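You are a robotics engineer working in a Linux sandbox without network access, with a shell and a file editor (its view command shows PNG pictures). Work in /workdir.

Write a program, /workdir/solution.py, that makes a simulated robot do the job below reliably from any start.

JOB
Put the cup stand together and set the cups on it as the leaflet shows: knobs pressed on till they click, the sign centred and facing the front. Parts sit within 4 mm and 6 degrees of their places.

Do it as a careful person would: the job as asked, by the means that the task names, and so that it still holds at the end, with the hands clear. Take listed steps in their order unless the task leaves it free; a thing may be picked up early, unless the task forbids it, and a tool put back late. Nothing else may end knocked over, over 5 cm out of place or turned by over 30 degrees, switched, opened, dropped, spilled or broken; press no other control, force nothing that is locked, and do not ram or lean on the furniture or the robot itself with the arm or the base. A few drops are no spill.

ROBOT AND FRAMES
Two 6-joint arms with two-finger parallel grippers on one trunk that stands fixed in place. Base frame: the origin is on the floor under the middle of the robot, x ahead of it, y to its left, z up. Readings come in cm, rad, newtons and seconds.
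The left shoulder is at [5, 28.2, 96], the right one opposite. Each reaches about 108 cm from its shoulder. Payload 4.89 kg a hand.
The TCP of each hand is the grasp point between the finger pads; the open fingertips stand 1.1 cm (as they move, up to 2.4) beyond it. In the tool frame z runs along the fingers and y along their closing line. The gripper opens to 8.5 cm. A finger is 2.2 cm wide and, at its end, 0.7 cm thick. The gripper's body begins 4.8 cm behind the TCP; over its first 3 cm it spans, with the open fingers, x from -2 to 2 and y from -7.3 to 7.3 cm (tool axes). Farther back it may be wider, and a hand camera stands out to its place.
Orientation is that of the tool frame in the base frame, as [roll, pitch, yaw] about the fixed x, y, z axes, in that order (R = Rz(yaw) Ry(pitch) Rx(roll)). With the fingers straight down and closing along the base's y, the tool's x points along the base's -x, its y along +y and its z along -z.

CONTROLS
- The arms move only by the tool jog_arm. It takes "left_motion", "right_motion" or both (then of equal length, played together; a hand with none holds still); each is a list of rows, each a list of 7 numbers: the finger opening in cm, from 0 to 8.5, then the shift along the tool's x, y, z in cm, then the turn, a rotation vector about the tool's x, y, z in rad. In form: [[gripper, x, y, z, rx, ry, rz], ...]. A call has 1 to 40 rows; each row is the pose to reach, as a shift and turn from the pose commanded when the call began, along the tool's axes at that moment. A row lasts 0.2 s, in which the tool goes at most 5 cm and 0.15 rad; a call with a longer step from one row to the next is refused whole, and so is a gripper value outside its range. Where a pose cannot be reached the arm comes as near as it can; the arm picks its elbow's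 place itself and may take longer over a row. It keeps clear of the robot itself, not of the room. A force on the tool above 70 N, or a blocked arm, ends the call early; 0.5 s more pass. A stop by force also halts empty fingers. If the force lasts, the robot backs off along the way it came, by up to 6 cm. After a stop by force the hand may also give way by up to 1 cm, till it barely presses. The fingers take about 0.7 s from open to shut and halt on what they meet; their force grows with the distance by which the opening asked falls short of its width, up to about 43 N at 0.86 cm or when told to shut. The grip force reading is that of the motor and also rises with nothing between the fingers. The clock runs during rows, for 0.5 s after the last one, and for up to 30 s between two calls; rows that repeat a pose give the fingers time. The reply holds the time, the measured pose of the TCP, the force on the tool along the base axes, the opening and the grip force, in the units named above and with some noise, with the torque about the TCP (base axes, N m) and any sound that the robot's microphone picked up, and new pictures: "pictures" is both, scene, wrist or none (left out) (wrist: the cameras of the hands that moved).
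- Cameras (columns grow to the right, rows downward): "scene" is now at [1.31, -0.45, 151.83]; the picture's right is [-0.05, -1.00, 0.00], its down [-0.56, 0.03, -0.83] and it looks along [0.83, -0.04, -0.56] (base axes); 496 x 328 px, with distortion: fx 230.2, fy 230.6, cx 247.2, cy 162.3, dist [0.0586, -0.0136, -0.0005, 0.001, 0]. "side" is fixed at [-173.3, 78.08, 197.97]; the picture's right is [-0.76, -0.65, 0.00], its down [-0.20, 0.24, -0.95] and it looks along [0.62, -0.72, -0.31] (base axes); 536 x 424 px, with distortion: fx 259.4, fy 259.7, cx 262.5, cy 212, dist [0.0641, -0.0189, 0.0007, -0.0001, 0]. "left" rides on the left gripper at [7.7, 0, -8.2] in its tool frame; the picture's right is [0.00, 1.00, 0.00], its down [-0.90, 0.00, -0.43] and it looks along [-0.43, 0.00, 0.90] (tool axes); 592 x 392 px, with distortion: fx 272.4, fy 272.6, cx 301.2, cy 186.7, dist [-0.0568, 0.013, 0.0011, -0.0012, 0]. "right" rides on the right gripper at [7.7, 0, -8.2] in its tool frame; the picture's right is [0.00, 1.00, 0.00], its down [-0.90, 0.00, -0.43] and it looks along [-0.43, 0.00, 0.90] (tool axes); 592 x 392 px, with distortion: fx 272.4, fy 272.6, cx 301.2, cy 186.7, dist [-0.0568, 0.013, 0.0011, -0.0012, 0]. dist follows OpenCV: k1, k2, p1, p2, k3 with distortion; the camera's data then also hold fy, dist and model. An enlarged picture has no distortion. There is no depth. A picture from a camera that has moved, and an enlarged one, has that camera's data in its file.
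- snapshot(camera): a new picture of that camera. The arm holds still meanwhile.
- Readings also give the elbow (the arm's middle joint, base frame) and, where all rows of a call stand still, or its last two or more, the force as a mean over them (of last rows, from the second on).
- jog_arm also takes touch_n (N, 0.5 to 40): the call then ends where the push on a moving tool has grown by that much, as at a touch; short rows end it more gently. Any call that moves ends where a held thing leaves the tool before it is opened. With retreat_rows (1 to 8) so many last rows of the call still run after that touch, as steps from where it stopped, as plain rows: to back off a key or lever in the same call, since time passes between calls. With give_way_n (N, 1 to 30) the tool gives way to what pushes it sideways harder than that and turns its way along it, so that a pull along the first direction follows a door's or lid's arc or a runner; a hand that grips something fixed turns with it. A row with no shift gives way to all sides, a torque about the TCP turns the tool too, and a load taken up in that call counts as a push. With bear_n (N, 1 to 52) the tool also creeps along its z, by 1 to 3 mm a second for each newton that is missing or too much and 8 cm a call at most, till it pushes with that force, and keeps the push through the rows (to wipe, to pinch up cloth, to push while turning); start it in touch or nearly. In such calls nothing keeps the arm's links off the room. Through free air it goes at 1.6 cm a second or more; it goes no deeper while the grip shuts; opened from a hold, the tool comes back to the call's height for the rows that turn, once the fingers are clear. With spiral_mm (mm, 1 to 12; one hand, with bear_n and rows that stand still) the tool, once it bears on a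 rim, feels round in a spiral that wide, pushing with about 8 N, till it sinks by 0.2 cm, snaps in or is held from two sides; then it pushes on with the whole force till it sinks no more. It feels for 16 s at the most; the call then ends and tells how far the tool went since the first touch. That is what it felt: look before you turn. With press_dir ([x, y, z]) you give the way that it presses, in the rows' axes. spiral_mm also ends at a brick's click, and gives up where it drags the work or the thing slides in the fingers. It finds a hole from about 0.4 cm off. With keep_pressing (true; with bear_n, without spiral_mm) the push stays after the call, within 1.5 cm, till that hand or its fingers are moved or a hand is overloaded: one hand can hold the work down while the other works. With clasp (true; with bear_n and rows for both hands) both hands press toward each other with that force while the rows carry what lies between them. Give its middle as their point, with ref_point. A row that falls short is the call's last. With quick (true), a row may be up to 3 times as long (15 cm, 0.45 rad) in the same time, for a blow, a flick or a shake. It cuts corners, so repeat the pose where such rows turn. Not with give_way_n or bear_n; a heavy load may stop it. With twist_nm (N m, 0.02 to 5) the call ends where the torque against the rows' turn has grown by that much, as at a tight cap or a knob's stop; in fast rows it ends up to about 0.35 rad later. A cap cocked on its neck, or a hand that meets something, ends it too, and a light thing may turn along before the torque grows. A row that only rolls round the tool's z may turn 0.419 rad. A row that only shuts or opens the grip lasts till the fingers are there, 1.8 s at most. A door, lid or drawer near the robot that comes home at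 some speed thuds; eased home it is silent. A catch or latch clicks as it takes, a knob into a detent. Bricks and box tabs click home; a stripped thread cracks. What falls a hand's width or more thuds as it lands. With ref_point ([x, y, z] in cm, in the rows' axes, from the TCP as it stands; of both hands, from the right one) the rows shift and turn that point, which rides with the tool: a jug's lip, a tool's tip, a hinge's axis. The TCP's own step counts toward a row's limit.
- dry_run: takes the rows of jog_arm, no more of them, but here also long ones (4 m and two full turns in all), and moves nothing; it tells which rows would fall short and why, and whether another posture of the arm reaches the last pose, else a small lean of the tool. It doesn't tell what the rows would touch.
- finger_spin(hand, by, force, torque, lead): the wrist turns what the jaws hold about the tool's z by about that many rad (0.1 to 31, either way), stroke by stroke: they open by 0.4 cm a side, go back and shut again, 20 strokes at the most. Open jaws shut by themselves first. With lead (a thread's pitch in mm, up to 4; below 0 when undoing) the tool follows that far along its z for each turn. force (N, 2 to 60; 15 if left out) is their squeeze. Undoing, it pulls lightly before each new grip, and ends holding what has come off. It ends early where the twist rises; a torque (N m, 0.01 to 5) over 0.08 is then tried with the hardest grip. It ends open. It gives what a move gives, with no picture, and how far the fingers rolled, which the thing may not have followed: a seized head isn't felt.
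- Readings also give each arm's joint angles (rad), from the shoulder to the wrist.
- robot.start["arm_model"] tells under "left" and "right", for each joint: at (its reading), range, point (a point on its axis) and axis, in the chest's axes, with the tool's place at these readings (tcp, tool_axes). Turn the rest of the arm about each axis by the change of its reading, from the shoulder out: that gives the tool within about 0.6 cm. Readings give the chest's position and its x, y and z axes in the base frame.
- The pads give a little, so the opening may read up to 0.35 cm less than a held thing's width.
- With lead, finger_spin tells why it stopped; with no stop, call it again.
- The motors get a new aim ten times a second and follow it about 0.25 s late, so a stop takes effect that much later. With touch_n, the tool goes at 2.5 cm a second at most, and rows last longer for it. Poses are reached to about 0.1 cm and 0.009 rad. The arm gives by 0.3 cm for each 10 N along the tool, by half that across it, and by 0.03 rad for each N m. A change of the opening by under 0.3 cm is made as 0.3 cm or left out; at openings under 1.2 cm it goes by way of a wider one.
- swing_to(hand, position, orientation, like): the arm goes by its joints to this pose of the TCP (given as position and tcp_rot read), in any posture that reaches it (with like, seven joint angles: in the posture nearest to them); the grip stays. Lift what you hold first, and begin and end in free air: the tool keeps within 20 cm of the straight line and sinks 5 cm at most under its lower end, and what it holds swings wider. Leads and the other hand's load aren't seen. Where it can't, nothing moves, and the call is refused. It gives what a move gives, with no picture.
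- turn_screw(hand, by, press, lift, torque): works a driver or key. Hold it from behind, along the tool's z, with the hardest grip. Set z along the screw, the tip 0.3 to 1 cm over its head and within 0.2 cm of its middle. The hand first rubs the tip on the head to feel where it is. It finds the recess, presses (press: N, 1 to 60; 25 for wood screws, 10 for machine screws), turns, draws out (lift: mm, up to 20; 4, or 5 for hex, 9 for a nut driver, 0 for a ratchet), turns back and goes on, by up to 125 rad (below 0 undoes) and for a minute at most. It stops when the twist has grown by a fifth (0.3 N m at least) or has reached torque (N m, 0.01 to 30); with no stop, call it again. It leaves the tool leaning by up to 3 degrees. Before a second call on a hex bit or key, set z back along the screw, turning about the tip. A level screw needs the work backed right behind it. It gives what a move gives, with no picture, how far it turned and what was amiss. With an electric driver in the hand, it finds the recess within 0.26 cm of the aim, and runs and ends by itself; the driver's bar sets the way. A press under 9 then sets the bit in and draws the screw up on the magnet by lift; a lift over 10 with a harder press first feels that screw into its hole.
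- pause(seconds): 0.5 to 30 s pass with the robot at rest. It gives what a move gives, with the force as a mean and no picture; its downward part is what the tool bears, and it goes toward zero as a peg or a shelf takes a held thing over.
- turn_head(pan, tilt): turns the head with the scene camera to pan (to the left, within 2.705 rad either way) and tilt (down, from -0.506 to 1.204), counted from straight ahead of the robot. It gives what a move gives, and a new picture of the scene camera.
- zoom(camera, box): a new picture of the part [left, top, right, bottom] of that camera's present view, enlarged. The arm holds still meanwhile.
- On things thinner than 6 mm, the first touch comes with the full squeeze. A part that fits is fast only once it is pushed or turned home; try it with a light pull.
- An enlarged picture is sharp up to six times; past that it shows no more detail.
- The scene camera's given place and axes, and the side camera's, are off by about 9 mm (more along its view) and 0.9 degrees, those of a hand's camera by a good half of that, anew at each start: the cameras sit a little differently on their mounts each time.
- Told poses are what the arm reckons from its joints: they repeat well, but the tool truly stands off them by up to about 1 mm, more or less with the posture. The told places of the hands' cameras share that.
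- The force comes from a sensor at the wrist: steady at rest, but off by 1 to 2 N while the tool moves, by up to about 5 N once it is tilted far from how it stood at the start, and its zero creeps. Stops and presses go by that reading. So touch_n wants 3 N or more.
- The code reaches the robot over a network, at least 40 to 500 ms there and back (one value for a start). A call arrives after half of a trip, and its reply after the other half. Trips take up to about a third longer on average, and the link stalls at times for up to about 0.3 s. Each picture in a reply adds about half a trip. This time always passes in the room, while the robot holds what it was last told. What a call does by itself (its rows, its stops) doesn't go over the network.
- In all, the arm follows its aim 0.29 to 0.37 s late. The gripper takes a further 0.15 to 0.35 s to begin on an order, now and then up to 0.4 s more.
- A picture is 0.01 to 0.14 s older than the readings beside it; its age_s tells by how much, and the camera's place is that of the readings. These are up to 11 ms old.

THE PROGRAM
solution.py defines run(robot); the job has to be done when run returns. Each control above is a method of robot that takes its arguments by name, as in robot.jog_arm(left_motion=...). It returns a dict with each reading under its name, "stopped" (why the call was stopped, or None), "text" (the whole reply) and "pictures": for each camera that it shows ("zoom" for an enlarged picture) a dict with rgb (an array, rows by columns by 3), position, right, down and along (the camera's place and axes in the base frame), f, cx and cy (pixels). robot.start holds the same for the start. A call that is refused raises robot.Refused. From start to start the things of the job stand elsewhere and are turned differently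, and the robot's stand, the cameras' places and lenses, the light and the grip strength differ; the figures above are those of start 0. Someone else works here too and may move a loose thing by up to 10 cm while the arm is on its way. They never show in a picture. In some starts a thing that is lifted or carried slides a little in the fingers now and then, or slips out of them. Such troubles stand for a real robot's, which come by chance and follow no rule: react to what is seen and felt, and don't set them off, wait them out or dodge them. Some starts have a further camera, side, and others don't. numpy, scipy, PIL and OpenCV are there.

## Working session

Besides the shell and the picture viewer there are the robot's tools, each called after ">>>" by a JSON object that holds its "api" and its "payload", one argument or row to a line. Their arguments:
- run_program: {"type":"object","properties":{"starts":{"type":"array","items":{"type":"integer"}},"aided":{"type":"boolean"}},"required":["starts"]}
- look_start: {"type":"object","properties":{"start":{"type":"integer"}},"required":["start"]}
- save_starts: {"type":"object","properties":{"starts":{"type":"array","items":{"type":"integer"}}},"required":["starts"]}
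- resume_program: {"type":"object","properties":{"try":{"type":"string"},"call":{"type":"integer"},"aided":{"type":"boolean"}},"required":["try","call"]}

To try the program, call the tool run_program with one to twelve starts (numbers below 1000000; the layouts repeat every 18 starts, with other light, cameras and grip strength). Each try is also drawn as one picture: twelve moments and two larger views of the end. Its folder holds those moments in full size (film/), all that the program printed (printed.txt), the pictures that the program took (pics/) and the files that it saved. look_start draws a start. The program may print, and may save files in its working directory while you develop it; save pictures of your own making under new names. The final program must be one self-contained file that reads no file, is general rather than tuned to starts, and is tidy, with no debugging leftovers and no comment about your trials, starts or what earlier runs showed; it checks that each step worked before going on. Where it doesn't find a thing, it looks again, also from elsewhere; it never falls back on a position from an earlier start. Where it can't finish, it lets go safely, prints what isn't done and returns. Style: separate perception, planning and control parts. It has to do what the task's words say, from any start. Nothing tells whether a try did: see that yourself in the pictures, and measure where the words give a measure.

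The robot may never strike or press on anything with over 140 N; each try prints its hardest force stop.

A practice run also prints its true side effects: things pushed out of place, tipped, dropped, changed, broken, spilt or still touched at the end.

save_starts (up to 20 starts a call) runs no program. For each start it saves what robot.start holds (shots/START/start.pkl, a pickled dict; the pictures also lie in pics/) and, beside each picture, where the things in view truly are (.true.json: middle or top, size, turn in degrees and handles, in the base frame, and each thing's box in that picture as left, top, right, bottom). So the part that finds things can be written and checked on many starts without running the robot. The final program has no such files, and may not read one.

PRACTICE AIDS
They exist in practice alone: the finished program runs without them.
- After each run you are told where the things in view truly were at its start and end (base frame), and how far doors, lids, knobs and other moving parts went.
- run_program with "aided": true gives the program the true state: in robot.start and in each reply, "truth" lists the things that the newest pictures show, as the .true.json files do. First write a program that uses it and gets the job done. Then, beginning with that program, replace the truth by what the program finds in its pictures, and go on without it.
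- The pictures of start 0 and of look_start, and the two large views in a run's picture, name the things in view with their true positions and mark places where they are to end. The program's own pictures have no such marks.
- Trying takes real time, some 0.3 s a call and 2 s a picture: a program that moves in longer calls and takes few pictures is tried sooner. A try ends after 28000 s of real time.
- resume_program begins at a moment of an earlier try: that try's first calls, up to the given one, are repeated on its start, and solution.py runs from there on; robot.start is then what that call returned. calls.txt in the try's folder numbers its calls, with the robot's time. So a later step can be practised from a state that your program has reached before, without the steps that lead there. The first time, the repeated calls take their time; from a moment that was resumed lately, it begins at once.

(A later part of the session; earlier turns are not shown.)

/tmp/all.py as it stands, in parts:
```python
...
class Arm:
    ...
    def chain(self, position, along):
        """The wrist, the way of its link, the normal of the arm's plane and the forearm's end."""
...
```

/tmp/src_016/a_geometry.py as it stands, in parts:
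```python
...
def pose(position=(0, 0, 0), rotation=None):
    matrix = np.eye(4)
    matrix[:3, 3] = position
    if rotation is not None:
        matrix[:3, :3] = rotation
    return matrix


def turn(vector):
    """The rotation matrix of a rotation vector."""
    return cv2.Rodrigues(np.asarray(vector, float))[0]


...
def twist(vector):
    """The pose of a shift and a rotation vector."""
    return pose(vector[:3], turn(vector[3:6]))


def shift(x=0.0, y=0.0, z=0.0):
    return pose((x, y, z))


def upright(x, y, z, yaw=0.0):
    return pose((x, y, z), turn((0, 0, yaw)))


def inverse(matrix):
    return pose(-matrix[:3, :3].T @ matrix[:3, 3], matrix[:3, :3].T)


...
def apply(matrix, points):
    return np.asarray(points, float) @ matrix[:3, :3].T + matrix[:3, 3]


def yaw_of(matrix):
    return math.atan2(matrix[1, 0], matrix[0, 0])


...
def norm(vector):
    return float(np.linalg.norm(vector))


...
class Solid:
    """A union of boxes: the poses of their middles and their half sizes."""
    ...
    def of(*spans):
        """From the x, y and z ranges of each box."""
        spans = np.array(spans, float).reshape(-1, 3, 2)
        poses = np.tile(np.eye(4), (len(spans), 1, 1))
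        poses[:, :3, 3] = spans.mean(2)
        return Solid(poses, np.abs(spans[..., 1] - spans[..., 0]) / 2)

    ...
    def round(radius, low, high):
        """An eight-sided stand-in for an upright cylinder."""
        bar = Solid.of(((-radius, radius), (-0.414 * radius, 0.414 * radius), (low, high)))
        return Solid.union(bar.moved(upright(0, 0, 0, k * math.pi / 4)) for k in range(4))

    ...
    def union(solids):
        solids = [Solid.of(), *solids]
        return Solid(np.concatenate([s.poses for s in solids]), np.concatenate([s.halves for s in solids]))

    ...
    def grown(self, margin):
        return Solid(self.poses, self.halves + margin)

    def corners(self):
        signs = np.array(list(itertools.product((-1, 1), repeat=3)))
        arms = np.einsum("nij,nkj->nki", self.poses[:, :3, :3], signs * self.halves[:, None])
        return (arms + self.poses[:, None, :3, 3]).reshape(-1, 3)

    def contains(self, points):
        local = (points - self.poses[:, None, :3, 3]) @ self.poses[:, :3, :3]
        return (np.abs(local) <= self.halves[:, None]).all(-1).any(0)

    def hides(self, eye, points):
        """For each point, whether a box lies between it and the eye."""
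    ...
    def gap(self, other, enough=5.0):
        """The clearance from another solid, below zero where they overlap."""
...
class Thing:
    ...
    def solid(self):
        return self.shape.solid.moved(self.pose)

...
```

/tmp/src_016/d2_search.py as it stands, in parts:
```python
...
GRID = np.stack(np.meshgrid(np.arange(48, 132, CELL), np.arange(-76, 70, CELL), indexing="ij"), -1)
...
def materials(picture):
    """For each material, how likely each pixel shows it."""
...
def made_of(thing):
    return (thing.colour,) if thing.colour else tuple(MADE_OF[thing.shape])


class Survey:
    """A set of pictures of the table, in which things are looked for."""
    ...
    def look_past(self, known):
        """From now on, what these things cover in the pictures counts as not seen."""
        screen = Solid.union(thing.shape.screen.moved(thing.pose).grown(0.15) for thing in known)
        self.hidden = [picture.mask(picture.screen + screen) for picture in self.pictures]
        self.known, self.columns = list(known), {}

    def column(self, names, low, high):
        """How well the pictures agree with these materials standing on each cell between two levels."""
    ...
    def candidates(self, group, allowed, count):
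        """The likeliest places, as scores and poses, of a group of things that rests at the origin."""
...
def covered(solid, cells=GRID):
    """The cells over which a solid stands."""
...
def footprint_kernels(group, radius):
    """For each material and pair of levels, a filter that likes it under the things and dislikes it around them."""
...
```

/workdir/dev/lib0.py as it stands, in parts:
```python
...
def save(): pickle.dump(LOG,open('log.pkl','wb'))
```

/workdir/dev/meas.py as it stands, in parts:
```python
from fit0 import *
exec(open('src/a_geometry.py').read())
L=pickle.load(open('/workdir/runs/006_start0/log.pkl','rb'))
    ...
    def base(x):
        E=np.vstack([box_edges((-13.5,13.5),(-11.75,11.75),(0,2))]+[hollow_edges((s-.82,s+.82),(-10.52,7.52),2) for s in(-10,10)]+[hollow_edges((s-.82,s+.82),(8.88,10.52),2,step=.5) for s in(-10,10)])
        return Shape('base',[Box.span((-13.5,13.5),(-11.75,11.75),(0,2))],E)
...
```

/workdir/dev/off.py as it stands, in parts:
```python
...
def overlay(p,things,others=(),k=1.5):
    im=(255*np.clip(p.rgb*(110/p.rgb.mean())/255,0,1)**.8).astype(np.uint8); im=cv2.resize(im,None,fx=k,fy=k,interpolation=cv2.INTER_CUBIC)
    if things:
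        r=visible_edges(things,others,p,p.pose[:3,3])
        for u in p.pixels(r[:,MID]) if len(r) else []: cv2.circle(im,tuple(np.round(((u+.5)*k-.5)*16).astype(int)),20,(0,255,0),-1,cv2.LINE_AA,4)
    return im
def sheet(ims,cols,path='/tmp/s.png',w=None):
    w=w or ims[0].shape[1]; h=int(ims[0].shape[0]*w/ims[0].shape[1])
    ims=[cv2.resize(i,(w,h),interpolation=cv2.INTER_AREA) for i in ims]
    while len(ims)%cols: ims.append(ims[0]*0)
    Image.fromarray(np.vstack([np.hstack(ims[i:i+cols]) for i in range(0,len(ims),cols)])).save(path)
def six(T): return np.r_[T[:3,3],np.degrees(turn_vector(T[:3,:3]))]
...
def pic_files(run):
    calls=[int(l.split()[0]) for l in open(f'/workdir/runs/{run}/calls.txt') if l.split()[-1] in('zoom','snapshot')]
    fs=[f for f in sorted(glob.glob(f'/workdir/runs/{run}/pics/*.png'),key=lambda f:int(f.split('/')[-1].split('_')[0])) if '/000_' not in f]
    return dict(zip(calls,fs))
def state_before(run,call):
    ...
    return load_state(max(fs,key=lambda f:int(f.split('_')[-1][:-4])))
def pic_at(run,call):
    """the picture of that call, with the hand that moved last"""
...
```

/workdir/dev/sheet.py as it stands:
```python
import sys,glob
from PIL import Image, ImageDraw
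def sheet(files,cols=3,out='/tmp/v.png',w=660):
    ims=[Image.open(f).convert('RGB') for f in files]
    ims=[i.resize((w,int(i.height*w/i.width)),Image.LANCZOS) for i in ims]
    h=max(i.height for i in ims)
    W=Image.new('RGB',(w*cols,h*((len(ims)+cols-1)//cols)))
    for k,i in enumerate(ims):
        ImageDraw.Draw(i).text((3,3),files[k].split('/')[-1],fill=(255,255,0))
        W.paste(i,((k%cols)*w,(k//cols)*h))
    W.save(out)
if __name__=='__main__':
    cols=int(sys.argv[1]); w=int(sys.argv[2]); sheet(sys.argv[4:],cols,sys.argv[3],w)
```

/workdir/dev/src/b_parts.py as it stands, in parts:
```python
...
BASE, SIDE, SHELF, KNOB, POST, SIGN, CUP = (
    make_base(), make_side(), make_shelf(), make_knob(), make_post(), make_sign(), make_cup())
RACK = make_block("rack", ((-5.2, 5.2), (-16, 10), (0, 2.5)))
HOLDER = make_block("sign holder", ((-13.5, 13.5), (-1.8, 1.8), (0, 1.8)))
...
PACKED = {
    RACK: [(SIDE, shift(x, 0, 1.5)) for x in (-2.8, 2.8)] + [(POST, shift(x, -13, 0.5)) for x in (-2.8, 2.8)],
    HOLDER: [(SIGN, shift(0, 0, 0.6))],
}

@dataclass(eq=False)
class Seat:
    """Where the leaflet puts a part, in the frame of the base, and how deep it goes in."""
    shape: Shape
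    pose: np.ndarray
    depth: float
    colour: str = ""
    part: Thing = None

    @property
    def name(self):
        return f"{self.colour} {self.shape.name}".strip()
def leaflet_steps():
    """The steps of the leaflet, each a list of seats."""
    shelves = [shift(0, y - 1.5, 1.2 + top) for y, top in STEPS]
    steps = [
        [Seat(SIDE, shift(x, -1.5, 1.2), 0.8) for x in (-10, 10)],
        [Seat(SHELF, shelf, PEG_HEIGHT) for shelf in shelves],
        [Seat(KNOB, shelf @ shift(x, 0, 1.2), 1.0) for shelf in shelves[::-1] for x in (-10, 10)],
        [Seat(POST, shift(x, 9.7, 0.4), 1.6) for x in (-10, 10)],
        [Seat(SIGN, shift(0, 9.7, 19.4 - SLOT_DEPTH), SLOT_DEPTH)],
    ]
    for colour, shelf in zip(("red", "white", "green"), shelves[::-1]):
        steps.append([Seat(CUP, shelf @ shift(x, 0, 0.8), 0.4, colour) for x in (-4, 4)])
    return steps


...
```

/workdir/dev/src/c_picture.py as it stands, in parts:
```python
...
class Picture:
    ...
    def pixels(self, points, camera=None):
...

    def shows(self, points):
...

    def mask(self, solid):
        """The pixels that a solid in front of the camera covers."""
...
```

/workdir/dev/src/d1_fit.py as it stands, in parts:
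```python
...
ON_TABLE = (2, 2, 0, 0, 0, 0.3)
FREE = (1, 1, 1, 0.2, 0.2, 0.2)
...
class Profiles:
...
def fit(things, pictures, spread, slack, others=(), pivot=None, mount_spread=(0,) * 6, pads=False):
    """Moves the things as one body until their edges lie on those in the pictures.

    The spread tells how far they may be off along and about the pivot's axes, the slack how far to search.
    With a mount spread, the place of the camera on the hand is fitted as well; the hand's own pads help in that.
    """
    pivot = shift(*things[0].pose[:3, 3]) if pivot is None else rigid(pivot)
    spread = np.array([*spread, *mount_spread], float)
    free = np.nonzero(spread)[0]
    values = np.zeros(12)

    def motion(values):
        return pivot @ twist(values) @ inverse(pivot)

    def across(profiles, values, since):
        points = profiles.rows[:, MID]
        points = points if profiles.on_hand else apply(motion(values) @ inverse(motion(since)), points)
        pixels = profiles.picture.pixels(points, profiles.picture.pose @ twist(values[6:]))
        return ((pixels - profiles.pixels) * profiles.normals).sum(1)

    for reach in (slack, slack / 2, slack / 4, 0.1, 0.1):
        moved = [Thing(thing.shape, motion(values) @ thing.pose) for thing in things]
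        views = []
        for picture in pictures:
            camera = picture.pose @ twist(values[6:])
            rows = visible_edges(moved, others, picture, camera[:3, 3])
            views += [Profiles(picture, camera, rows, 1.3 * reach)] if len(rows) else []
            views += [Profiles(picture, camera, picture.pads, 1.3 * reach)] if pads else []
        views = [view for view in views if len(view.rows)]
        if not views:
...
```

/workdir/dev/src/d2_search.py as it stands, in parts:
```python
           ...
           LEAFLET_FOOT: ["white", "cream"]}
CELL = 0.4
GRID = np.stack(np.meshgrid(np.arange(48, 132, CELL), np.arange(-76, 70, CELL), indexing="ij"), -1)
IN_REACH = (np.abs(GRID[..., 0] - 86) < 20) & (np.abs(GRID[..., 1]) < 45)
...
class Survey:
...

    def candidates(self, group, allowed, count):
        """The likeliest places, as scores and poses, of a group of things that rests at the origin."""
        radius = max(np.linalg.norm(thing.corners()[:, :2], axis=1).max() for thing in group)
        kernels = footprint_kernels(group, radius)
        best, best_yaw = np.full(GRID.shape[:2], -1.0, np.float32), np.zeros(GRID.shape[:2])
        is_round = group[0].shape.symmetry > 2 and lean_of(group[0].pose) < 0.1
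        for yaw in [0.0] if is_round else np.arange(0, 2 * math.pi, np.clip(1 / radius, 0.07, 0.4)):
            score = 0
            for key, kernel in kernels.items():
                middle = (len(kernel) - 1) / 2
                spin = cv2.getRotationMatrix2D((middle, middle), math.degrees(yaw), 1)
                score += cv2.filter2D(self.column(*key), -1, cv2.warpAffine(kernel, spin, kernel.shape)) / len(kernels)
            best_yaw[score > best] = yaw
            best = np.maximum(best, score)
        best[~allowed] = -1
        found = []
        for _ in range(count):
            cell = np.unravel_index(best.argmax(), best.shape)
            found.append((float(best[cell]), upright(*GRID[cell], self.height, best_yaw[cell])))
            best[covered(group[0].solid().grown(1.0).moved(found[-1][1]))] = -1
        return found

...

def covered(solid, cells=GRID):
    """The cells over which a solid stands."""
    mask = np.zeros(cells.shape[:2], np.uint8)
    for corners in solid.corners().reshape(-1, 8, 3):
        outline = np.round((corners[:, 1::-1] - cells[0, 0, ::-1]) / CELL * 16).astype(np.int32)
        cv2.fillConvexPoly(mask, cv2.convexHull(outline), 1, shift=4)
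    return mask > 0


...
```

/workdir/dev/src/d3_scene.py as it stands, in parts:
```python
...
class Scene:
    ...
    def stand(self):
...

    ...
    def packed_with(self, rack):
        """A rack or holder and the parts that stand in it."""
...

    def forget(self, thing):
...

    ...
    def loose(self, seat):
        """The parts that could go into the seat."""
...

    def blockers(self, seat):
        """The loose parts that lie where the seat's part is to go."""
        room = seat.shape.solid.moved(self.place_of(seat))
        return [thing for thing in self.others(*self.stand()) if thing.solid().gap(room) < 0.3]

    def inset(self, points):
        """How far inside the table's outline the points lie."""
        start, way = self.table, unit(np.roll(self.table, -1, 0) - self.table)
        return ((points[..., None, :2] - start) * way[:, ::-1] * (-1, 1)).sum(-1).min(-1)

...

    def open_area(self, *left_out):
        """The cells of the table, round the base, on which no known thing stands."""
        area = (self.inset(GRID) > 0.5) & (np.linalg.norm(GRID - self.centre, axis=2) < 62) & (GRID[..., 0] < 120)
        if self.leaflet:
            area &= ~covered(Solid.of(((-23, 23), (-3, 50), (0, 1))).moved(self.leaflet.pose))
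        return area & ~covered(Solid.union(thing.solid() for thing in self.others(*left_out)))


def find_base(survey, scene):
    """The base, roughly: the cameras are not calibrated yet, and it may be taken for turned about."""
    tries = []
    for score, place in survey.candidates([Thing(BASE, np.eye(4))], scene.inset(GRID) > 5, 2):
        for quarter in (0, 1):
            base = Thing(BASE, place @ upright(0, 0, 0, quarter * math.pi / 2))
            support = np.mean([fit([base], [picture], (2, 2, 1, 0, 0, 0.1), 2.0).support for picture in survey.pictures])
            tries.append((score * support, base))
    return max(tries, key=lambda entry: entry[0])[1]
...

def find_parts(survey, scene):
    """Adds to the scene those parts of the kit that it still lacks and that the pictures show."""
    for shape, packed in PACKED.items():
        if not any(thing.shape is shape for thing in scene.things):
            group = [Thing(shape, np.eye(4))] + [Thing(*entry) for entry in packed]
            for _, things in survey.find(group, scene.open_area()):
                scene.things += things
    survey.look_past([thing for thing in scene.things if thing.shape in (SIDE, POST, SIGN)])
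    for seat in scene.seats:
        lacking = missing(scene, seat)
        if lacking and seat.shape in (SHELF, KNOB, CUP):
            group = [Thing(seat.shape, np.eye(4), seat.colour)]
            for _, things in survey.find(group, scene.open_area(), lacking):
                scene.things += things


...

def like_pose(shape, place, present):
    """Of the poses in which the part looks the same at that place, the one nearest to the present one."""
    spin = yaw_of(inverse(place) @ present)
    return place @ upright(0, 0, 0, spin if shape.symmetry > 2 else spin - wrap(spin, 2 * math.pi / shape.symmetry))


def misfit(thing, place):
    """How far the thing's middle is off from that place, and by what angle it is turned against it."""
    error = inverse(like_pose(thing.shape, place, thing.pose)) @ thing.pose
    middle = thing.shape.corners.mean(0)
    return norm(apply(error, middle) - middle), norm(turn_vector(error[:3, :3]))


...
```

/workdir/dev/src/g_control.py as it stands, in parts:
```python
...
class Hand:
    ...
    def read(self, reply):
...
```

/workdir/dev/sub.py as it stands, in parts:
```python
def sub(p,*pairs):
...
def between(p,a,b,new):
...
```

```bash
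cd /workdir; sed -n '172,196p' runs/016_start117/dev.log | sed 's/  */ /g' | cut -c1-170; echo; sed -n '198,221p' runs/016_start123/dev.log | sed 's/  */ /g' | cut -c1-170; echo; grep -h -A4 "^INSERT side" runs/016_start1{14,15,18,19,21,22,24}/dev.log | grep "touch_n': 5\|bear_n" | sed 's/  */ /g' | cut -c1-200
```

```text
 #127 t279 r n1 g0.0 -> [ 90.8 -23.19 83.71] op 1.6 F [-0.1, -0.8, 1.4] 
LIFT
 #128 t281 r n5 g0.0 -> [ 90.81 -23.22 86.21] op 1.6 F [-0.5, -0.5, -0.9] 
 #129 t288 r n32 g0.0 -> [65.18 -2.89 85.54] op 1.6 F [-1.6, -0.8, 0.0] 
LINE_UP side [-10. -1.5 1.2]
 f038_heldside #130 sup 0.82/0.60 n 52 d [ 0.11 -0.05 0.08 -0.06 -0.18 -0.33] OK
 f039_base #130 sup 1.00/1.00 n 77 d [-0.02 -0.03 0. 0. 0. 0.18] OK
 #131 t290 r n2 g0.0 -> [65.16 -2.89 85.63] op 1.6 F [-1.1, -0.2, -0.7] 
INSERT side [-10. -1.5 1.2]
 #132 t291 r n3 g0.0 {'touch_n': 10.0} -> [65.08 -2.88 84.65] op 1.6 F [-0.8, -0.5, 0.0] 
 #133 t294 r n10 g0.0 {'touch_n': 5.0} -> [65.09 -2.84 83.6 ] op 1.6 F [-1.6, 0.0, 1.6] stopped in row 10 (right hand): TOUCH 
 #134 t295 r n1 g3.3 -> [65.08 -2.84 83.6 ] op 3.32 F [-1.3, -0.2, 0.6] 
 #135 t297 r n5 g3.3 -> [65.07 -2.84 88.09] op 3.32 F [-1.0, -0.5, -0.2] 
CHECK_SEAT side [-10. -1.5 1.2]
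 #136 t302 r n22 g3.3 -> [62.27 -5.5 97.78] op 3.32 F [-0.7, -0.1, 1.1] 
 f040_base #137 sup 0.98/0.95 n 89 d [ 0.05 0.1 0. 0. 0. -0.18] OK
 f041_side #137 sup 0.90/0.85 n 99 d [ 0.02 -0.52 0.32 -2.5 -0.09 -0.09] OK
 #138 t305 r n12 g3.3 -> [63.81 -9.09 99.63] op 3.32 F [-1.0, -0.1, 0.2] 
 f042_base #139 sup 0.95/0.93 n 250 d [-0. 0.01 0. 0. 0. 0.02] OK
 f043_side #139 sup 0.86/0.77 n 188 d [ 0.02 -0.5 0.39 -2.28 -0.37 -0.16] OK
 #140 t310 r n23 g3.3 -> [62.12 -0.5 99.01] op 3.32 F [0.3, -0.9, -0.2] 
 f044_base #141 sup 0.93/0.89 n 332 d [-0. -0. 0. 0. 0. 0.01] OK
 f045_side #141 sup 0.84/0.73 n 275 d [ 0. -0.51 0.41 -2.3 -0.4 -0.12] OK
SETBACK the side is not seen to sit well
LOOK_AGAIN

 f041_heldside #147 sup 0.84/0.54 n 54 d [ 0.04 -0.09 0.37 -0.15 1.45 -0.46] OK
 f042_base #147 sup 0.77/0.59 n 79 d [ 0.06 -0.03 0. 0. 0. -0. ] OK
 #148 t331 r n4 g0.0 -> [76.27 2.82 85.62] op 1.6 F [-0.9, 1.1, -1.4] 
 f043_heldside #149 sup 0.83/0.49 n 51 d [-0.02 -0.02 -0.02 -0.05 0.04 -0.01] OK
 f044_base #149 sup 0.77/0.57 n 83 d [ 0.01 0.02 0. 0. 0. -0.01] OK
 #150 t332 r n1 g0.0 -> [76.27 2.82 85.67] op 1.6 F [-1.3, 0.6, -1.5] 
INSERT side [-10. -1.5 1.2]
 #151 t334 r n3 g0.0 {'touch_n': 10.0} -> [76.31 2.83 84.85] op 1.6 F [-1.1, 0.3, -1.8] 
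 #152 t336 r n11 g0.0 {'touch_n': 5.0} -> [76.25 2.82 84.09] op 1.6 F [-1.4, -0.4, -0.2] stopped in row 9 (right hand): TOUCH 
 #153 t338 r n5 g0.0 {'bear_n': 12} -> [76.25 2.74 83.48] op 1.6 F [-0.7, -0.9, 6.8] 
 #154 t340 r n1 g3.3 -> [76.23 2.74 83.48] op 3.31 F [-0.6, 0.4, -0.2] 
 #155 t341 r n5 g3.3 -> [76.18 2.83 87.56] op 3.31 F [-0.7, 0.1, -0.9] 
CHECK_SEAT side [-10. -1.5 1.2]
 #156 t344 r n6 g3.3 -> [70.91 2.66 97.66] op 3.31 F [-0.6, -0.2, -0.5] 
 f045_base #157 sup 0.97/0.96 n 111 d [-0.01 0.08 0. 0. 0. -0.19] OK
 f046_side #157 sup 0.96/0.78 n 115 d [ 0.05 -0.43 0.31 -1.24 0.16 -0.32] OK
 #158 t347 r n12 g3.3 -> [72.56 -0.87 99.45] op 3.31 F [-0.9, 0.6, 0.3] 
 f047_base #159 sup 0.98/0.96 n 161 d [ 0.01 0.01 0. 0. 0. -0.03] OK
 f048_side #159 sup 0.85/0.68 n 212 d [-0.01 -0.55 0.41 -2.44 0.54 -0.06] OK
 #160 t353 r n23 g3.3 -> [70.66 7.66 99.02] op 3.31 F [-0.9, -0.3, -0.6] 
 f049_base #161 sup 0.99/0.98 n 307 d [ 0.02 -0. 0. 0. 0. 0.04] OK
 f050_side #161 sup 0.83/0.70 n 309 d [ 0.02 -0.57 0.36 -2.29 0.08 -0.33] OK
SETBACK the side is not seen to sit well
LOOK_AGAIN

 #134 t284 r n10 g0.0 {'touch_n': 5.0} -> [76.12 6.62 83.24] op 1.6 F [-0.9, 0.4, 0.1] stopped in row 10 (right hand): TOUCH 
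 #149 t312 r n11 g0.0 {'touch_n': 5.0} -> [ 75.98 -13.45 83.28] op 1.6 F [-0.3, 0.2, 0.6] stopped in row 11 (right hand): TOUCH 
 #134 t289 r n10 g0.0 {'touch_n': 5.0} -> [81.04 1.67 83.68] op 1.6 F [1.1, 0.8, -0.1] stopped in row 8 (right hand): TOUCH 
 #135 t291 r n5 g0.0 {'bear_n': 12} -> [81.14 1.68 83.38] op 1.6 F [1.9, -0.4, 10.4] 
 #152 t322 r n10 g0.0 {'touch_n': 5.0} -> [ 81.12 -18.28 83.79] op 1.6 F [2.0, 0.3, 0.3] stopped in row 9 (right hand): TOUCH 
 #153 t324 r n5 g0.0 {'bear_n': 12} -> [ 81.13 -18.28 83.48] op 1.6 F [2.3, -0.4, 10.4] 
 #162 t351 r n10 g0.0 {'touch_n': 5.0} -> [81.23 2.33 83.95] op 1.6 F [0.5, -0.6, -2.0] stopped in row 7 (right hand): TOUCH 
 #163 t369 r n2 g0.0 {'bear_n': 10, 'spiral_mm': 3} -> [81.45 2.43 83.1 ] op 1.6 F [-3.3, 0.4, 4.0] {'the right tool went since the first touch': [0.26, 0.11, -0.21]}
 #178 t396 r n10 g0.0 {'touch_n': 5.0} -> [ 81.1 -17.56 83.3 ] op 1.6 F [-0.2, -0.9, 0.1] stopped in row 10 (right hand): TOUCH 
 #99 t215 r n11 g0.0 {'touch_n': 5.0} -> [81. 8.41 84.01] op 1.6 F [-0.4, 0.2, 1.4] stopped in row 8 (right hand): TOUCH 
 #100 t219 r n2 g0.0 {'bear_n': 10, 'spiral_mm': 3} -> [81.12 8.4 83.26] op 1.6 F [-1.8, 1.1, 0.0] stopped in row 2 (right hand): it sank and bears again, or is held from two sides {'the right tool we
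 #115 t246 r n11 g0.0 {'touch_n': 5.0} -> [ 79.96 -11.75 83.27] op 1.6 F [-0.8, 0.0, 0.2] stopped in row 11 (right hand): TOUCH 
 #106 t234 r n10 g0.0 {'touch_n': 5.0} -> [70.18 1.27 83.87] op 1.59 F [1.1, 2.3, -0.2] stopped in row 8 (right hand): TOUCH 
 #107 t251 r n2 g0.0 {'bear_n': 10, 'spiral_mm': 3} -> [70.32 1.37 83.15] op 1.59 F [-1.7, 3.9, 6.6] {'the right tool went since the first touch': [0.14, 0.06, -0.58]}
 #122 t283 r n10 g0.0 {'touch_n': 5.0} -> [90.16 -0.33 83.3 ] op 1.59 F [0.9, -0.1, 0.2] stopped in row 10 (right hand): TOUCH 
 #134 t282 r n10 g0.0 {'touch_n': 5.0} -> [81.89 12.2 83.33] op 1.6 F [0.0, -0.8, 4.9] 
 #151 t312 r n10 g0.0 {'touch_n': 5.0} -> [81.59 -7.81 83.82] op 1.6 F [-0.1, -0.4, -0.1] stopped in row 9 (right hand): TOUCH 
 #152 t314 r n5 g0.0 {'bear_n': 12} -> [81.56 -7.8 83.54] op 1.6 F [-2.5, -1.7, 10.4] 
 #153 t311 r n10 g0.0 {'touch_n': 5.0} -> [80.5 1.75 83.75] op 1.6 F [1.4, -0.2, -0.9] stopped in row 8 (right hand): TOUCH 
 #154 t313 r n5 g0.0 {'bear_n': 12} -> [80.4 1.84 83.27] op 1.6 F [-3.5, -2.3, 9.6] 
 #169 t340 r n11 g0.0 {'touch_n': 5.0} -> [ 82.01 -18.11 83.3 ] op 1.6 F [-0.3, 0.2, 0.7] stopped in row 11 (right hand): TOUCH 
```

```bash
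cd /workdir/dev && cp -r src /tmp/src_pre18 && cat > /tmp/e1.py <<'EOF'
exec(open('/workdir/dev/sub.py').read())
# ---- parts
sub('src/b_parts.py',
('''

@dataclass(eq=False)
class Seat:
    """Where the leaflet puts a part, in the frame of the base, and how deep it goes in."""
    shape: Shape
    pose: np.ndarray
    depth: float
    colour: str = ""
    part: Thing = None
''','''

def resting(shape, roll=0.0, pitch=0.0, spin=0.0):
    """The pose in which the part, turned so, lies on a level surface with its middle over the origin."""
    place = pose(rotation=turn((roll, pitch, 0)) @ turn((0, 0, spin)))
    corners = apply(place, shape.corners)
    return shift(*-(corners.min(0) + corners.max(0))[:2] / 2, -corners[:, 2].min()) @ place


# The ways in which a part may come to lie besides upright.
QUARTER = math.pi / 2
FALLEN = {
    SIDE: [resting(SIDE, pitch=QUARTER), resting(SIDE, pitch=-QUARTER)],
    SHELF: [],
    KNOB: [resting(KNOB, pitch=QUARTER), resting(KNOB, pitch=math.pi)],
    POST: [resting(POST, pitch=QUARTER), resting(POST, pitch=QUARTER, spin=QUARTER)],
    SIGN: [resting(SIGN, roll=-QUARTER), resting(SIGN, roll=QUARTER)],
    CUP: [shift(z=-0.45) @ resting(CUP, pitch=1.4), resting(CUP, pitch=math.pi)],
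}


@dataclass(eq=False)
class Seat:
    """Where the leaflet puts a part, in the frame of the base, and how deep it goes in.

    A part that leans by more than the seat allows has caught on its rim; the bias is the aim's correction for that.
    """
    shape: Shape
    pose: np.ndarray
    depth: float
    colour: str = ""
    lean: float = 0.06
    bias: np.ndarray = field(default_factory=lambda: np.zeros(2))
    part: Thing = None
'''),
('[Seat(SIDE, shift(x, -1.5, 1.2), 0.8) for','[Seat(SIDE, shift(x, -1.5, 1.2), 0.8, lean=0.023) for'))

# ---- search
between('src/d2_search.py','    def candidates(self','def covered(','''    def candidates(self, group, allowed, count, yaws=None):
        """The likeliest places, as scores and poses, of a group of things that rests at the origin."""
        radius = max(np.linalg.norm(thing.corners()[:, :2], axis=1).max() for thing in group)
        kernels = footprint_kernels(group, radius)
        best, best_yaw = np.full(GRID.shape[:2], -1.0, np.float32), np.zeros(GRID.shape[:2])
        for yaw in yaws_of(group[0], np.clip(1 / radius, 0.07, 0.4)) if yaws is None else yaws:
            score = 0
            for key, kernel in kernels.items():
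                middle = (len(kernel) - 1) / 2
                spin = cv2.getRotationMatrix2D((middle, middle), math.degrees(yaw), 1)
                score += cv2.filter2D(self.column(*key), -1, cv2.warpAffine(kernel, spin, kernel.shape)) / len(kernels)
            best_yaw[score > best] = yaw
            best = np.maximum(best, score)
        best[~allowed] = -1
        found = []
        for _ in range(count):
            cell = np.unravel_index(best.argmax(), best.shape)
            found.append((float(best[cell]), upright(*GRID[cell], self.height, best_yaw[cell])))
            best[covered(group[0].solid().grown(1.0).moved(found[-1][1]))] = -1
        return found

    def find(self, group, allowed, count=1):
        """Up to so many sightings of the group, the best first, each as its merit and its things."""
        sightings = []
        for score, place in self.candidates(group, allowed, count + 2):
            if score > FAINTEST_SIGHTING:
                things = [thing.moved(place) for thing in group]
                match = fit(things, self.pictures, ON_TABLE, 1.0, self.known)
                if match.support > 0.45:
                    sightings.append((score * match.support, [thing.moved(match.motion) for thing in things]))
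        return sorted(sightings, key=lambda sighting: -sighting[0])[:count]


def yaws_of(thing, step):
    """Turns about the upright axis, so far apart, that make the thing look different."""
    return [0.0] if thing.shape.symmetry > 2 and abs(thing.pose[2, 2]) > 0.9 else np.arange(0, 2 * math.pi - 0.01, step)


''')
sub('src/d2_search.py',('CELL = 0.4\n','FAINTEST_SIGHTING = 0.12\nCELL = 0.4\n'))
sub('src/a_geometry.py',('''    def corners(self):
        return apply(self.pose, self.shape.corners)
''','''    def corners(self):
        return apply(self.pose, self.shape.corners)

    def middle(self):
        corners = self.shape.corners
        return apply(self.pose, (corners.min(0) + corners.max(0)) / 2)

    def moved(self, motion):
        return Thing(self.shape, motion @ self.pose, self.colour)
'''),
('''def yaw_of(matrix):''','''def about(pivot, motion):
    """The motion, given in the pivot's frame, in the frame of the room."""
    return pivot @ motion @ inverse(pivot)


def yaw_of(matrix):'''))
sub('src/d1_fit.py',
('''        return pivot @ twist(values) @ inverse(pivot)''','''        return about(pivot, twist(values))'''),
('''        moved = [Thing(thing.shape, motion(values) @ thing.pose) for thing in things]''','''        moved = [thing.moved(motion(values)) for thing in things]'''),
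('''pivot = shift(*things[0].pose[:3, 3]) if''','''pivot = shift(*things[0].middle()) if'''))

# ---- scene
between('src/d3_scene.py','    def blockers(self','    def inset(','''    def riders(self):
        """The loose parts that lie on the stand."""
        room = Solid.of(((-13.2, 13.2), (-11.4, 11.4), (0, 30))).moved(self.base.pose)
        return [thing for thing in self.others(*self.stand()) if thing.shape in FALLEN and thing.solid().gap(room) < 0]

''')
sub('src/d3_scene.py',
('''    def open_area(self, *left_out):
        """The cells of the table, round the base, on which no known thing stands."""
        area = (self.inset(GRID) > 0.5) & (np.linalg.norm(GRID - self.centre, axis=2) < 62) & (GRID[..., 0] < 120)
        if self.leaflet:
            area &= ~covered(Solid.of(((-23, 23), (-3, 50), (0, 1))).moved(self.leaflet.pose))
        return area & ~covered(Solid.union(thing.solid() for thing in self.others(*left_out)))
''','''    def open_area(self, *left_out):
        """The cells of the table, round the base, on which no known thing stands."""
        area = (self.inset(GRID) > 0.5) & (np.linalg.norm(GRID - self.centre, axis=2) < 62) & (GRID[..., 0] < 120)
        if self.leaflet:
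            area &= ~covered(Solid.of(((-23, 23), (-3, 50), (0, 1))).moved(self.leaflet.pose))
        return area & ~covered(Solid.union(thing.solid() for thing in self.others(*left_out)))

    def floors(self):
        """The levels over the table on which a part may have come to lie, each with its cells."""
        floors = {0.0: self.open_area(*self.things)}
        for thing in self.things:
            if thing.shape in (BASE, SHELF, RACK):
                level = round(2 * (thing.corners()[:, 2].max() - self.height)) / 2
                floors[level] = floors.get(level, False) | covered(thing.solid().grown(1.0))
        return floors
'''))
between('src/d3_scene.py','def find_parts(','def like_pose(','''def find_packed(survey, scene):
    """Adds to the scene the rack and the holder, if it still lacks them, and the parts that stand in them."""
    for shape, packed in PACKED.items():
        if not any(thing.shape is shape for thing in scene.things):
            group = [Thing(shape, np.eye(4))] + [Thing(*entry) for entry in packed]
            for _, things in survey.find(group, scene.open_area()):
                scene.things += things


def find_laid_out(survey, scene):
    """Adds to the scene the parts that stand upright on the table."""
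    survey.look_past([thing for thing in scene.things if thing.shape in (SIDE, POST, SIGN)])
    for seat in (step[0] for step in scene.steps if step[0].shape in (SHELF, KNOB, CUP)):
        group = [Thing(seat.shape, np.eye(4), seat.colour)]
        for _, things in survey.find(group, scene.open_area(), missing(scene, seat)):
            scene.things += things


def missing(scene, seat):
    """How many parts of the seat's kind are not accounted for."""
    return sum(other.name == seat.name and not other.part for other in scene.seats) - len(scene.loose(seat))


def stray_sightings(survey, scene, seat):
    """Where a missing part for the seat may be, whichever way up and on whatever it lies; the likeliest first."""
    kind = Thing(seat.shape, np.eye(4), seat.colour)
    survey.look_past([thing for thing in scene.things if thing.shape in (SIDE, POST, SIGN) or thing.name == kind.name
                      or thing.shape is BASE and kind.shape is POST])
    sightings = []
    for rest, (level, cells) in itertools.product([resting(seat.shape)] + FALLEN[seat.shape], scene.floors().items()):
        thing = kind.moved(shift(z=level) @ rest)
        for score, place in survey.candidates([thing], cells, 2):
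            if score > FAINTEST_SIGHTING:
                match = fit([thing.moved(place)], survey.pictures, FREE, 1.2, scene.things)
                sightings.append((score * match.support, thing.moved(match.motion @ place)))
    best = []
    for merit, thing in sorted(sightings, key=lambda sighting: -sighting[0]):
        if merit > 0.05 and fits_in(scene, thing, 1.0) and all(norm(thing.middle() - b.middle()) > 4 for b in best):
            best.append(thing)
    return best


def fits_in(scene, thing, tolerance):
    """Whether the thing could be there, given where the table and the other things are."""
    others = [other.solid() for other in scene.others(thing) if other.shape not in (BASE, RACK, HOLDER)]
    return thing.solid().gap(Solid.union(others)) > -tolerance and thing.corners()[:, 2].min() > scene.height - tolerance


def identify(scene, thing, pictures):
    """Works out from close pictures how a stray part lies.  False if it is not there."""
    pivot = shift(*thing.middle())
    if np.ptp(thing.shape.corners, axis=0).max() < 6:
        floor = upright(*pivot[:2, 3], thing.corners()[:, 2].min())
        rests = [Thing(thing.shape, rest) for rest in [resting(thing.shape)] + FALLEN[thing.shape]]
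        guesses = [floor @ upright(0, 0, 0, yaw) @ rest.pose @ inverse(thing.pose)
                   for rest in rests for yaw in yaws_of(rest, math.pi / 6)]
    else:
        frame = pose(pivot[:3, 3], thing.pose[:3, :3])
        flips = [about(frame, pose(rotation=turn(math.pi * axis))) for axis in np.eye(3)]
        flips += [about(frame, upright(0, 0, 0, QUARTER))] * (thing.shape is POST)
        tilts = [about(pivot, twist((0, 0, 0, x, y, 0))) for x, y in ((0.15, 0), (-0.15, 0), (0, 0.15), (0, -0.15))]
        guesses = flips + tilts
    found = any([track(scene, [thing], pictures, FREE, slack, guesses=some) for slack, some in ((1.2, guesses), (0.3, []))])
    return found and fits_in(scene, thing, 0.5) and looks_like(thing, pictures)


def looks_like(thing, pictures):
    """Whether the pictures show the thing's material where it is."""
    shares = []
    for picture in pictures:
        chance = materials(picture)
        inside = picture.mask(thing.shape.screen.moved(thing.pose)) & ~picture.mask(picture.screen)
        shares += [sum(chance[name][inside].mean() for name in made_of(thing))] if inside.any() else []
    return max(shares, default=0) > 0.25


# ---- Keeping up with what moves ----

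SETTLED = (0.15, 0.15, 0, 0, 0, 0.006)
IN_SEAT = (0.3, 0.3, 0.3, 0.1, 0.1, 0.05)
HELD = (0.09, 0.1, 0.07, 0.004, 0.005, 0.004)
SLIPPED = (0.6, 0.1, 0.6, 0.006, 0.15, 0.006)


def track(scene, things, pictures, spread, slack, pivot=None, guesses=()):
    """Corrects the poses of things that move as one, trying each guessed motion too.  False if they are not found."""
    best, best_merit = None, 0.0
    for guess, bonus in [(np.eye(4), 0.02)] + [(guess, 0.0) for guess in guesses]:
        match = fit([thing.moved(guess) for thing in things], pictures, spread, slack, scene.others(*things), pivot)
        if match.good and match.support + bonus > best_merit:
            best, best_merit = match.motion @ guess, match.support + bonus
    for thing in things if best is not None else []:
        thing.pose = best @ thing.pose
    return best is not None


def track_load(scene, thing, pictures, pads):
    """The same for a thing in the fingers, whose pads touch it at that pose.  It may have slid down and swung."""
    tries = [(np.eye(4), HELD, 0.08)]
    for down, swing in itertools.product((0, 0.5), (0, -0.09, 0.09, -0.2, 0.2)):
        tries.append((about(pads, twist((0, 0, down, 0, swing, 0))), SLIPPED, -0.05 * down - 0.2 * abs(swing)))
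    best, best_merit = None, 0.0
    for guess, spread, bonus in tries:
        match = fit([thing.moved(guess)], pictures, spread, 0.6, scene.others(thing), pads)
        if match.good and match.support + bonus > best_merit:
            best, best_merit = match.motion @ guess, match.support + bonus
    if best is not None:
        thing.pose = best @ thing.pose
    return best is not None


def relocate(scene, group, survey):
    """Follows a group of things that may have been pushed about, but not turned by much.  False if it is not found."""
    anchor = group[0].pose
    near = np.linalg.norm(GRID - anchor[:2, 3], axis=2) < 20
    yaws = yaw_of(anchor) + np.arange(-0.6, 0.61, 0.06)
    places = survey.candidates([thing.moved(inverse(anchor)) for thing in group], near, 2, yaws)
    guesses = [place @ inverse(anchor) for score, place in places if score > FAINTEST_SIGHTING]
    return track(scene, group, survey.pictures, ON_TABLE, 1.0, guesses=guesses)


def is_gone(scene, thing, pictures):
    """Whether the pictures show the thing's place without it."""
    match = fit([thing], pictures, (0.15, 0.15, 0.1, 0.01, 0.01, 0.01), 0.4, scene.others(thing))
    return match.seen >= 10 and match.support < 0.42


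def refresh(scene, pictures):
    """Brings the scene up to date: follows what is about in its place and forgets what is not."""
    survey = Survey(pictures, scene.height)
    groups = [scene.stand()] + [scene.packed_with(thing) for thing in scene.things if thing.shape in PACKED]
    for group in groups:
        relocate(scene, group, survey)
    held = [thing for group in groups for thing in group[1:] if thing.shape is not KNOB]
    for thing in held + scene.others(*itertools.chain(*groups)):
        if (thing in held or not track(scene, [thing], pictures, ON_TABLE, 0.8)) and is_gone(scene, thing, pictures):
            scene.forget(thing)


''')
sub('src/d3_scene.py',('''    middle = thing.shape.corners.mean(0)
''','''    middle = apply(inverse(thing.pose), thing.middle())
'''))
EOF
python /tmp/e1.py && cat > /tmp/s1.py <<'EOF'
exec(open('/workdir/dev/off.py').read())
for run,a,b in (('016_start113',134,175),('016_start120',80,110)):
    calls=[c for c in pic_files(run) if a<=c<=b]; print(run,calls)
    pics=[pic_at(run,c) for c in calls[:4]]
    sc,hands=state_before(run,a-3)
    sides=[t for t in sc.things if t.shape is SIDE]
    for s in sides: print(six(s.pose))
    t0=time.time(); refresh(sc,pics); print('refresh',time.time()-t0,[ (s.name,missing(sc,s)) for s in sc.seats if missing(sc,s)])
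    t0=time.time(); sv=Survey(pics,sc.height); S=stray_sightings(sv,sc,sc.seats[0]); print(time.time()-t0)
    for s in S: print('  ',s.middle(),six(s.pose))
    more=[pic_at(run,c) for c in calls[4:12]]
    near=[p for p in more if p.shows(S[0].corners()).mean()>.9][:3]
    t0=time.time(); print(len(near),identify(sc,S[0],near),S[0].middle(),six(S[0].pose),time.time()-t0)
    sheet([overlay(p,[S[0]],sc.things) for p in pics[1:2]+near],2,f'/tmp/s{run[-3:]}.png',w=700)
EOF
python /tmp/s1.py
```

```text
016_start113 [136, 138, 141, 143, 146, 148, 150, 152, 155, 157, 159, 161, 163, 165, 171, 173]
[ 91.94 -32.2   74.61  -0.    -0.   -92.73]
[ 91.68 -37.8   74.61  -0.    -0.   -92.73]
refresh 4.792070150375366 [('side', 1), ('side', 1)]
9.117156267166138
   [78.22 -9.24 81.19] [ 78.21  -9.24  75.09   0.01   0.06 -90.22]
   [ 79.99 -12.34  75.3 ] [ 78.76  -6.58  76.87  74.87  80.49 -48.51]
   [79.99 -6.53 75.8 ] [ 78.4  -12.22  77.31 -90.13 -75.02 -75.04]
   [89.8  -8.03 80.91] [ 89.46  -7.85  74.82   4.06   0.77 100.2 ]
   [85.92 -9.33 73.79] [ 85.98 -15.38  74.61 -76.25  73.32  64.77]
1 True [78.33 -9.23 81.07] [ 78.36  -9.26  74.97   0.05  -0.47 -90.35] 0.3858366012573242
016_start120 [82, 84, 87, 89, 92, 94, 96, 98, 101, 103, 105, 107, 109]
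[ 87.34 -32.43  74.57   0.     0.   -89.99]
[ 87.34 -38.03  74.57   0.     0.   -89.99]
refresh 4.788018226623535 [('side', 1), ('side', 1), ('knob', 2), ('knob', 2), ('knob', 2), ('knob', 2), ('knob', 2), ('knob', 2)]
8.729819059371948
   [ 80.14 -11.41  75.85] [ 79.94  -5.31  75.79  67.45  69.89 -68.32]
   [81.51 -5.27 75.28] [ 78.66 -10.67  75.4  -90.22 -54.63 -88.66]
   [84.66 -7.53 79.  ] [ 84.08  -6.5   73.02  11.71  -6.47 116.04]
   [ 82.61 -11.    81.13] [ 82.59 -10.26  75.07   6.31  -3.69  62.98]
3 True [ 80.04 -11.44  75.78] [ 79.85  -5.35  75.78  68.02  70.05 -67.88] 1.0738084316253662
```

```bash
cd /workdir/dev && python sheet.py 1 1200 /tmp/s.png /tmp/s113.png /tmp/s120.png
```

```text
(no output)
```

View /tmp/s120.png

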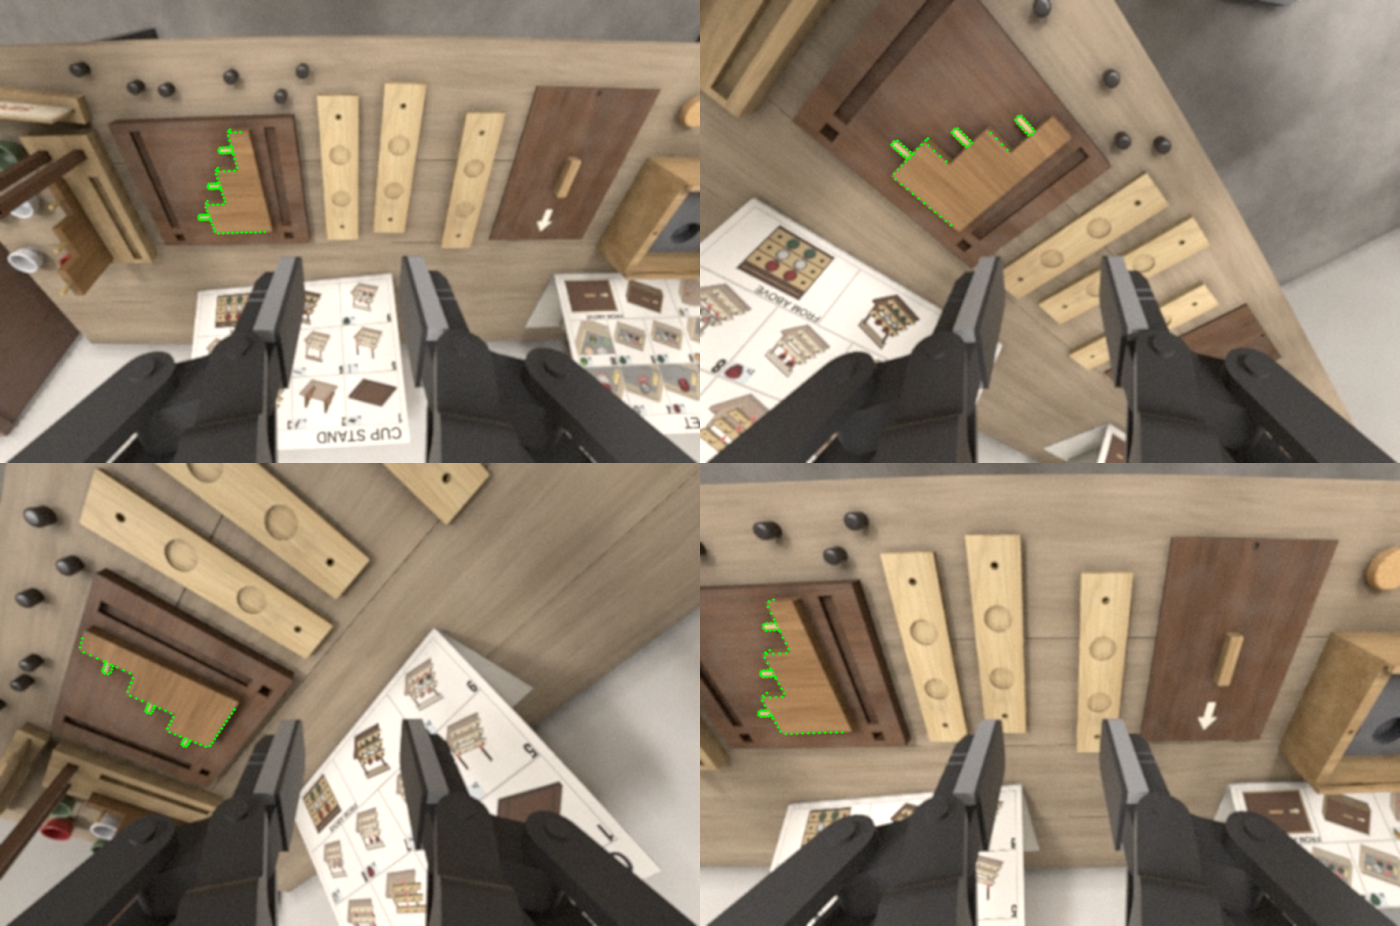

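```bash
cd /workdir/dev && cat > /tmp/s2.py <<'EOF'
exec(open('/workdir/dev/off.py').read())
run='016_start120'
sc,hands=state_before(run,77)
side=Thing(SIDE,pose((79.85,-5.35,75.78),turn(np.radians([68.02,70.05,-67.88]))))
ims=[]
for c in (92,94):
    p=pic_at(run,c); u=p.pixels(side.corners()); lo=(u.min(0)-8).astype(int); hi=(u.max(0)+8).astype(int)
    s=max(hi-lo); im=p.rgb[lo[1]:lo[1]+s,lo[0]:lo[0]+s]; im=np.clip(im*130/im.mean(),0,255).astype(np.uint8)
    ims.append(cv2.resize(im,(600,600),interpolation=cv2.INTER_CUBIC))
import glob
f=sorted(glob.glob('/workdir/runs/016_start117/f038*.jpg'))[0]
im=np.asarray(Image.open(f)); ims.append(cv2.resize(im,(900,600)))
Image.fromarray(np.hstack(ims)).resize((1575,450)).save('/tmp/s.png')
EOF
python /tmp/s2.py
```

```text
(no output)
```

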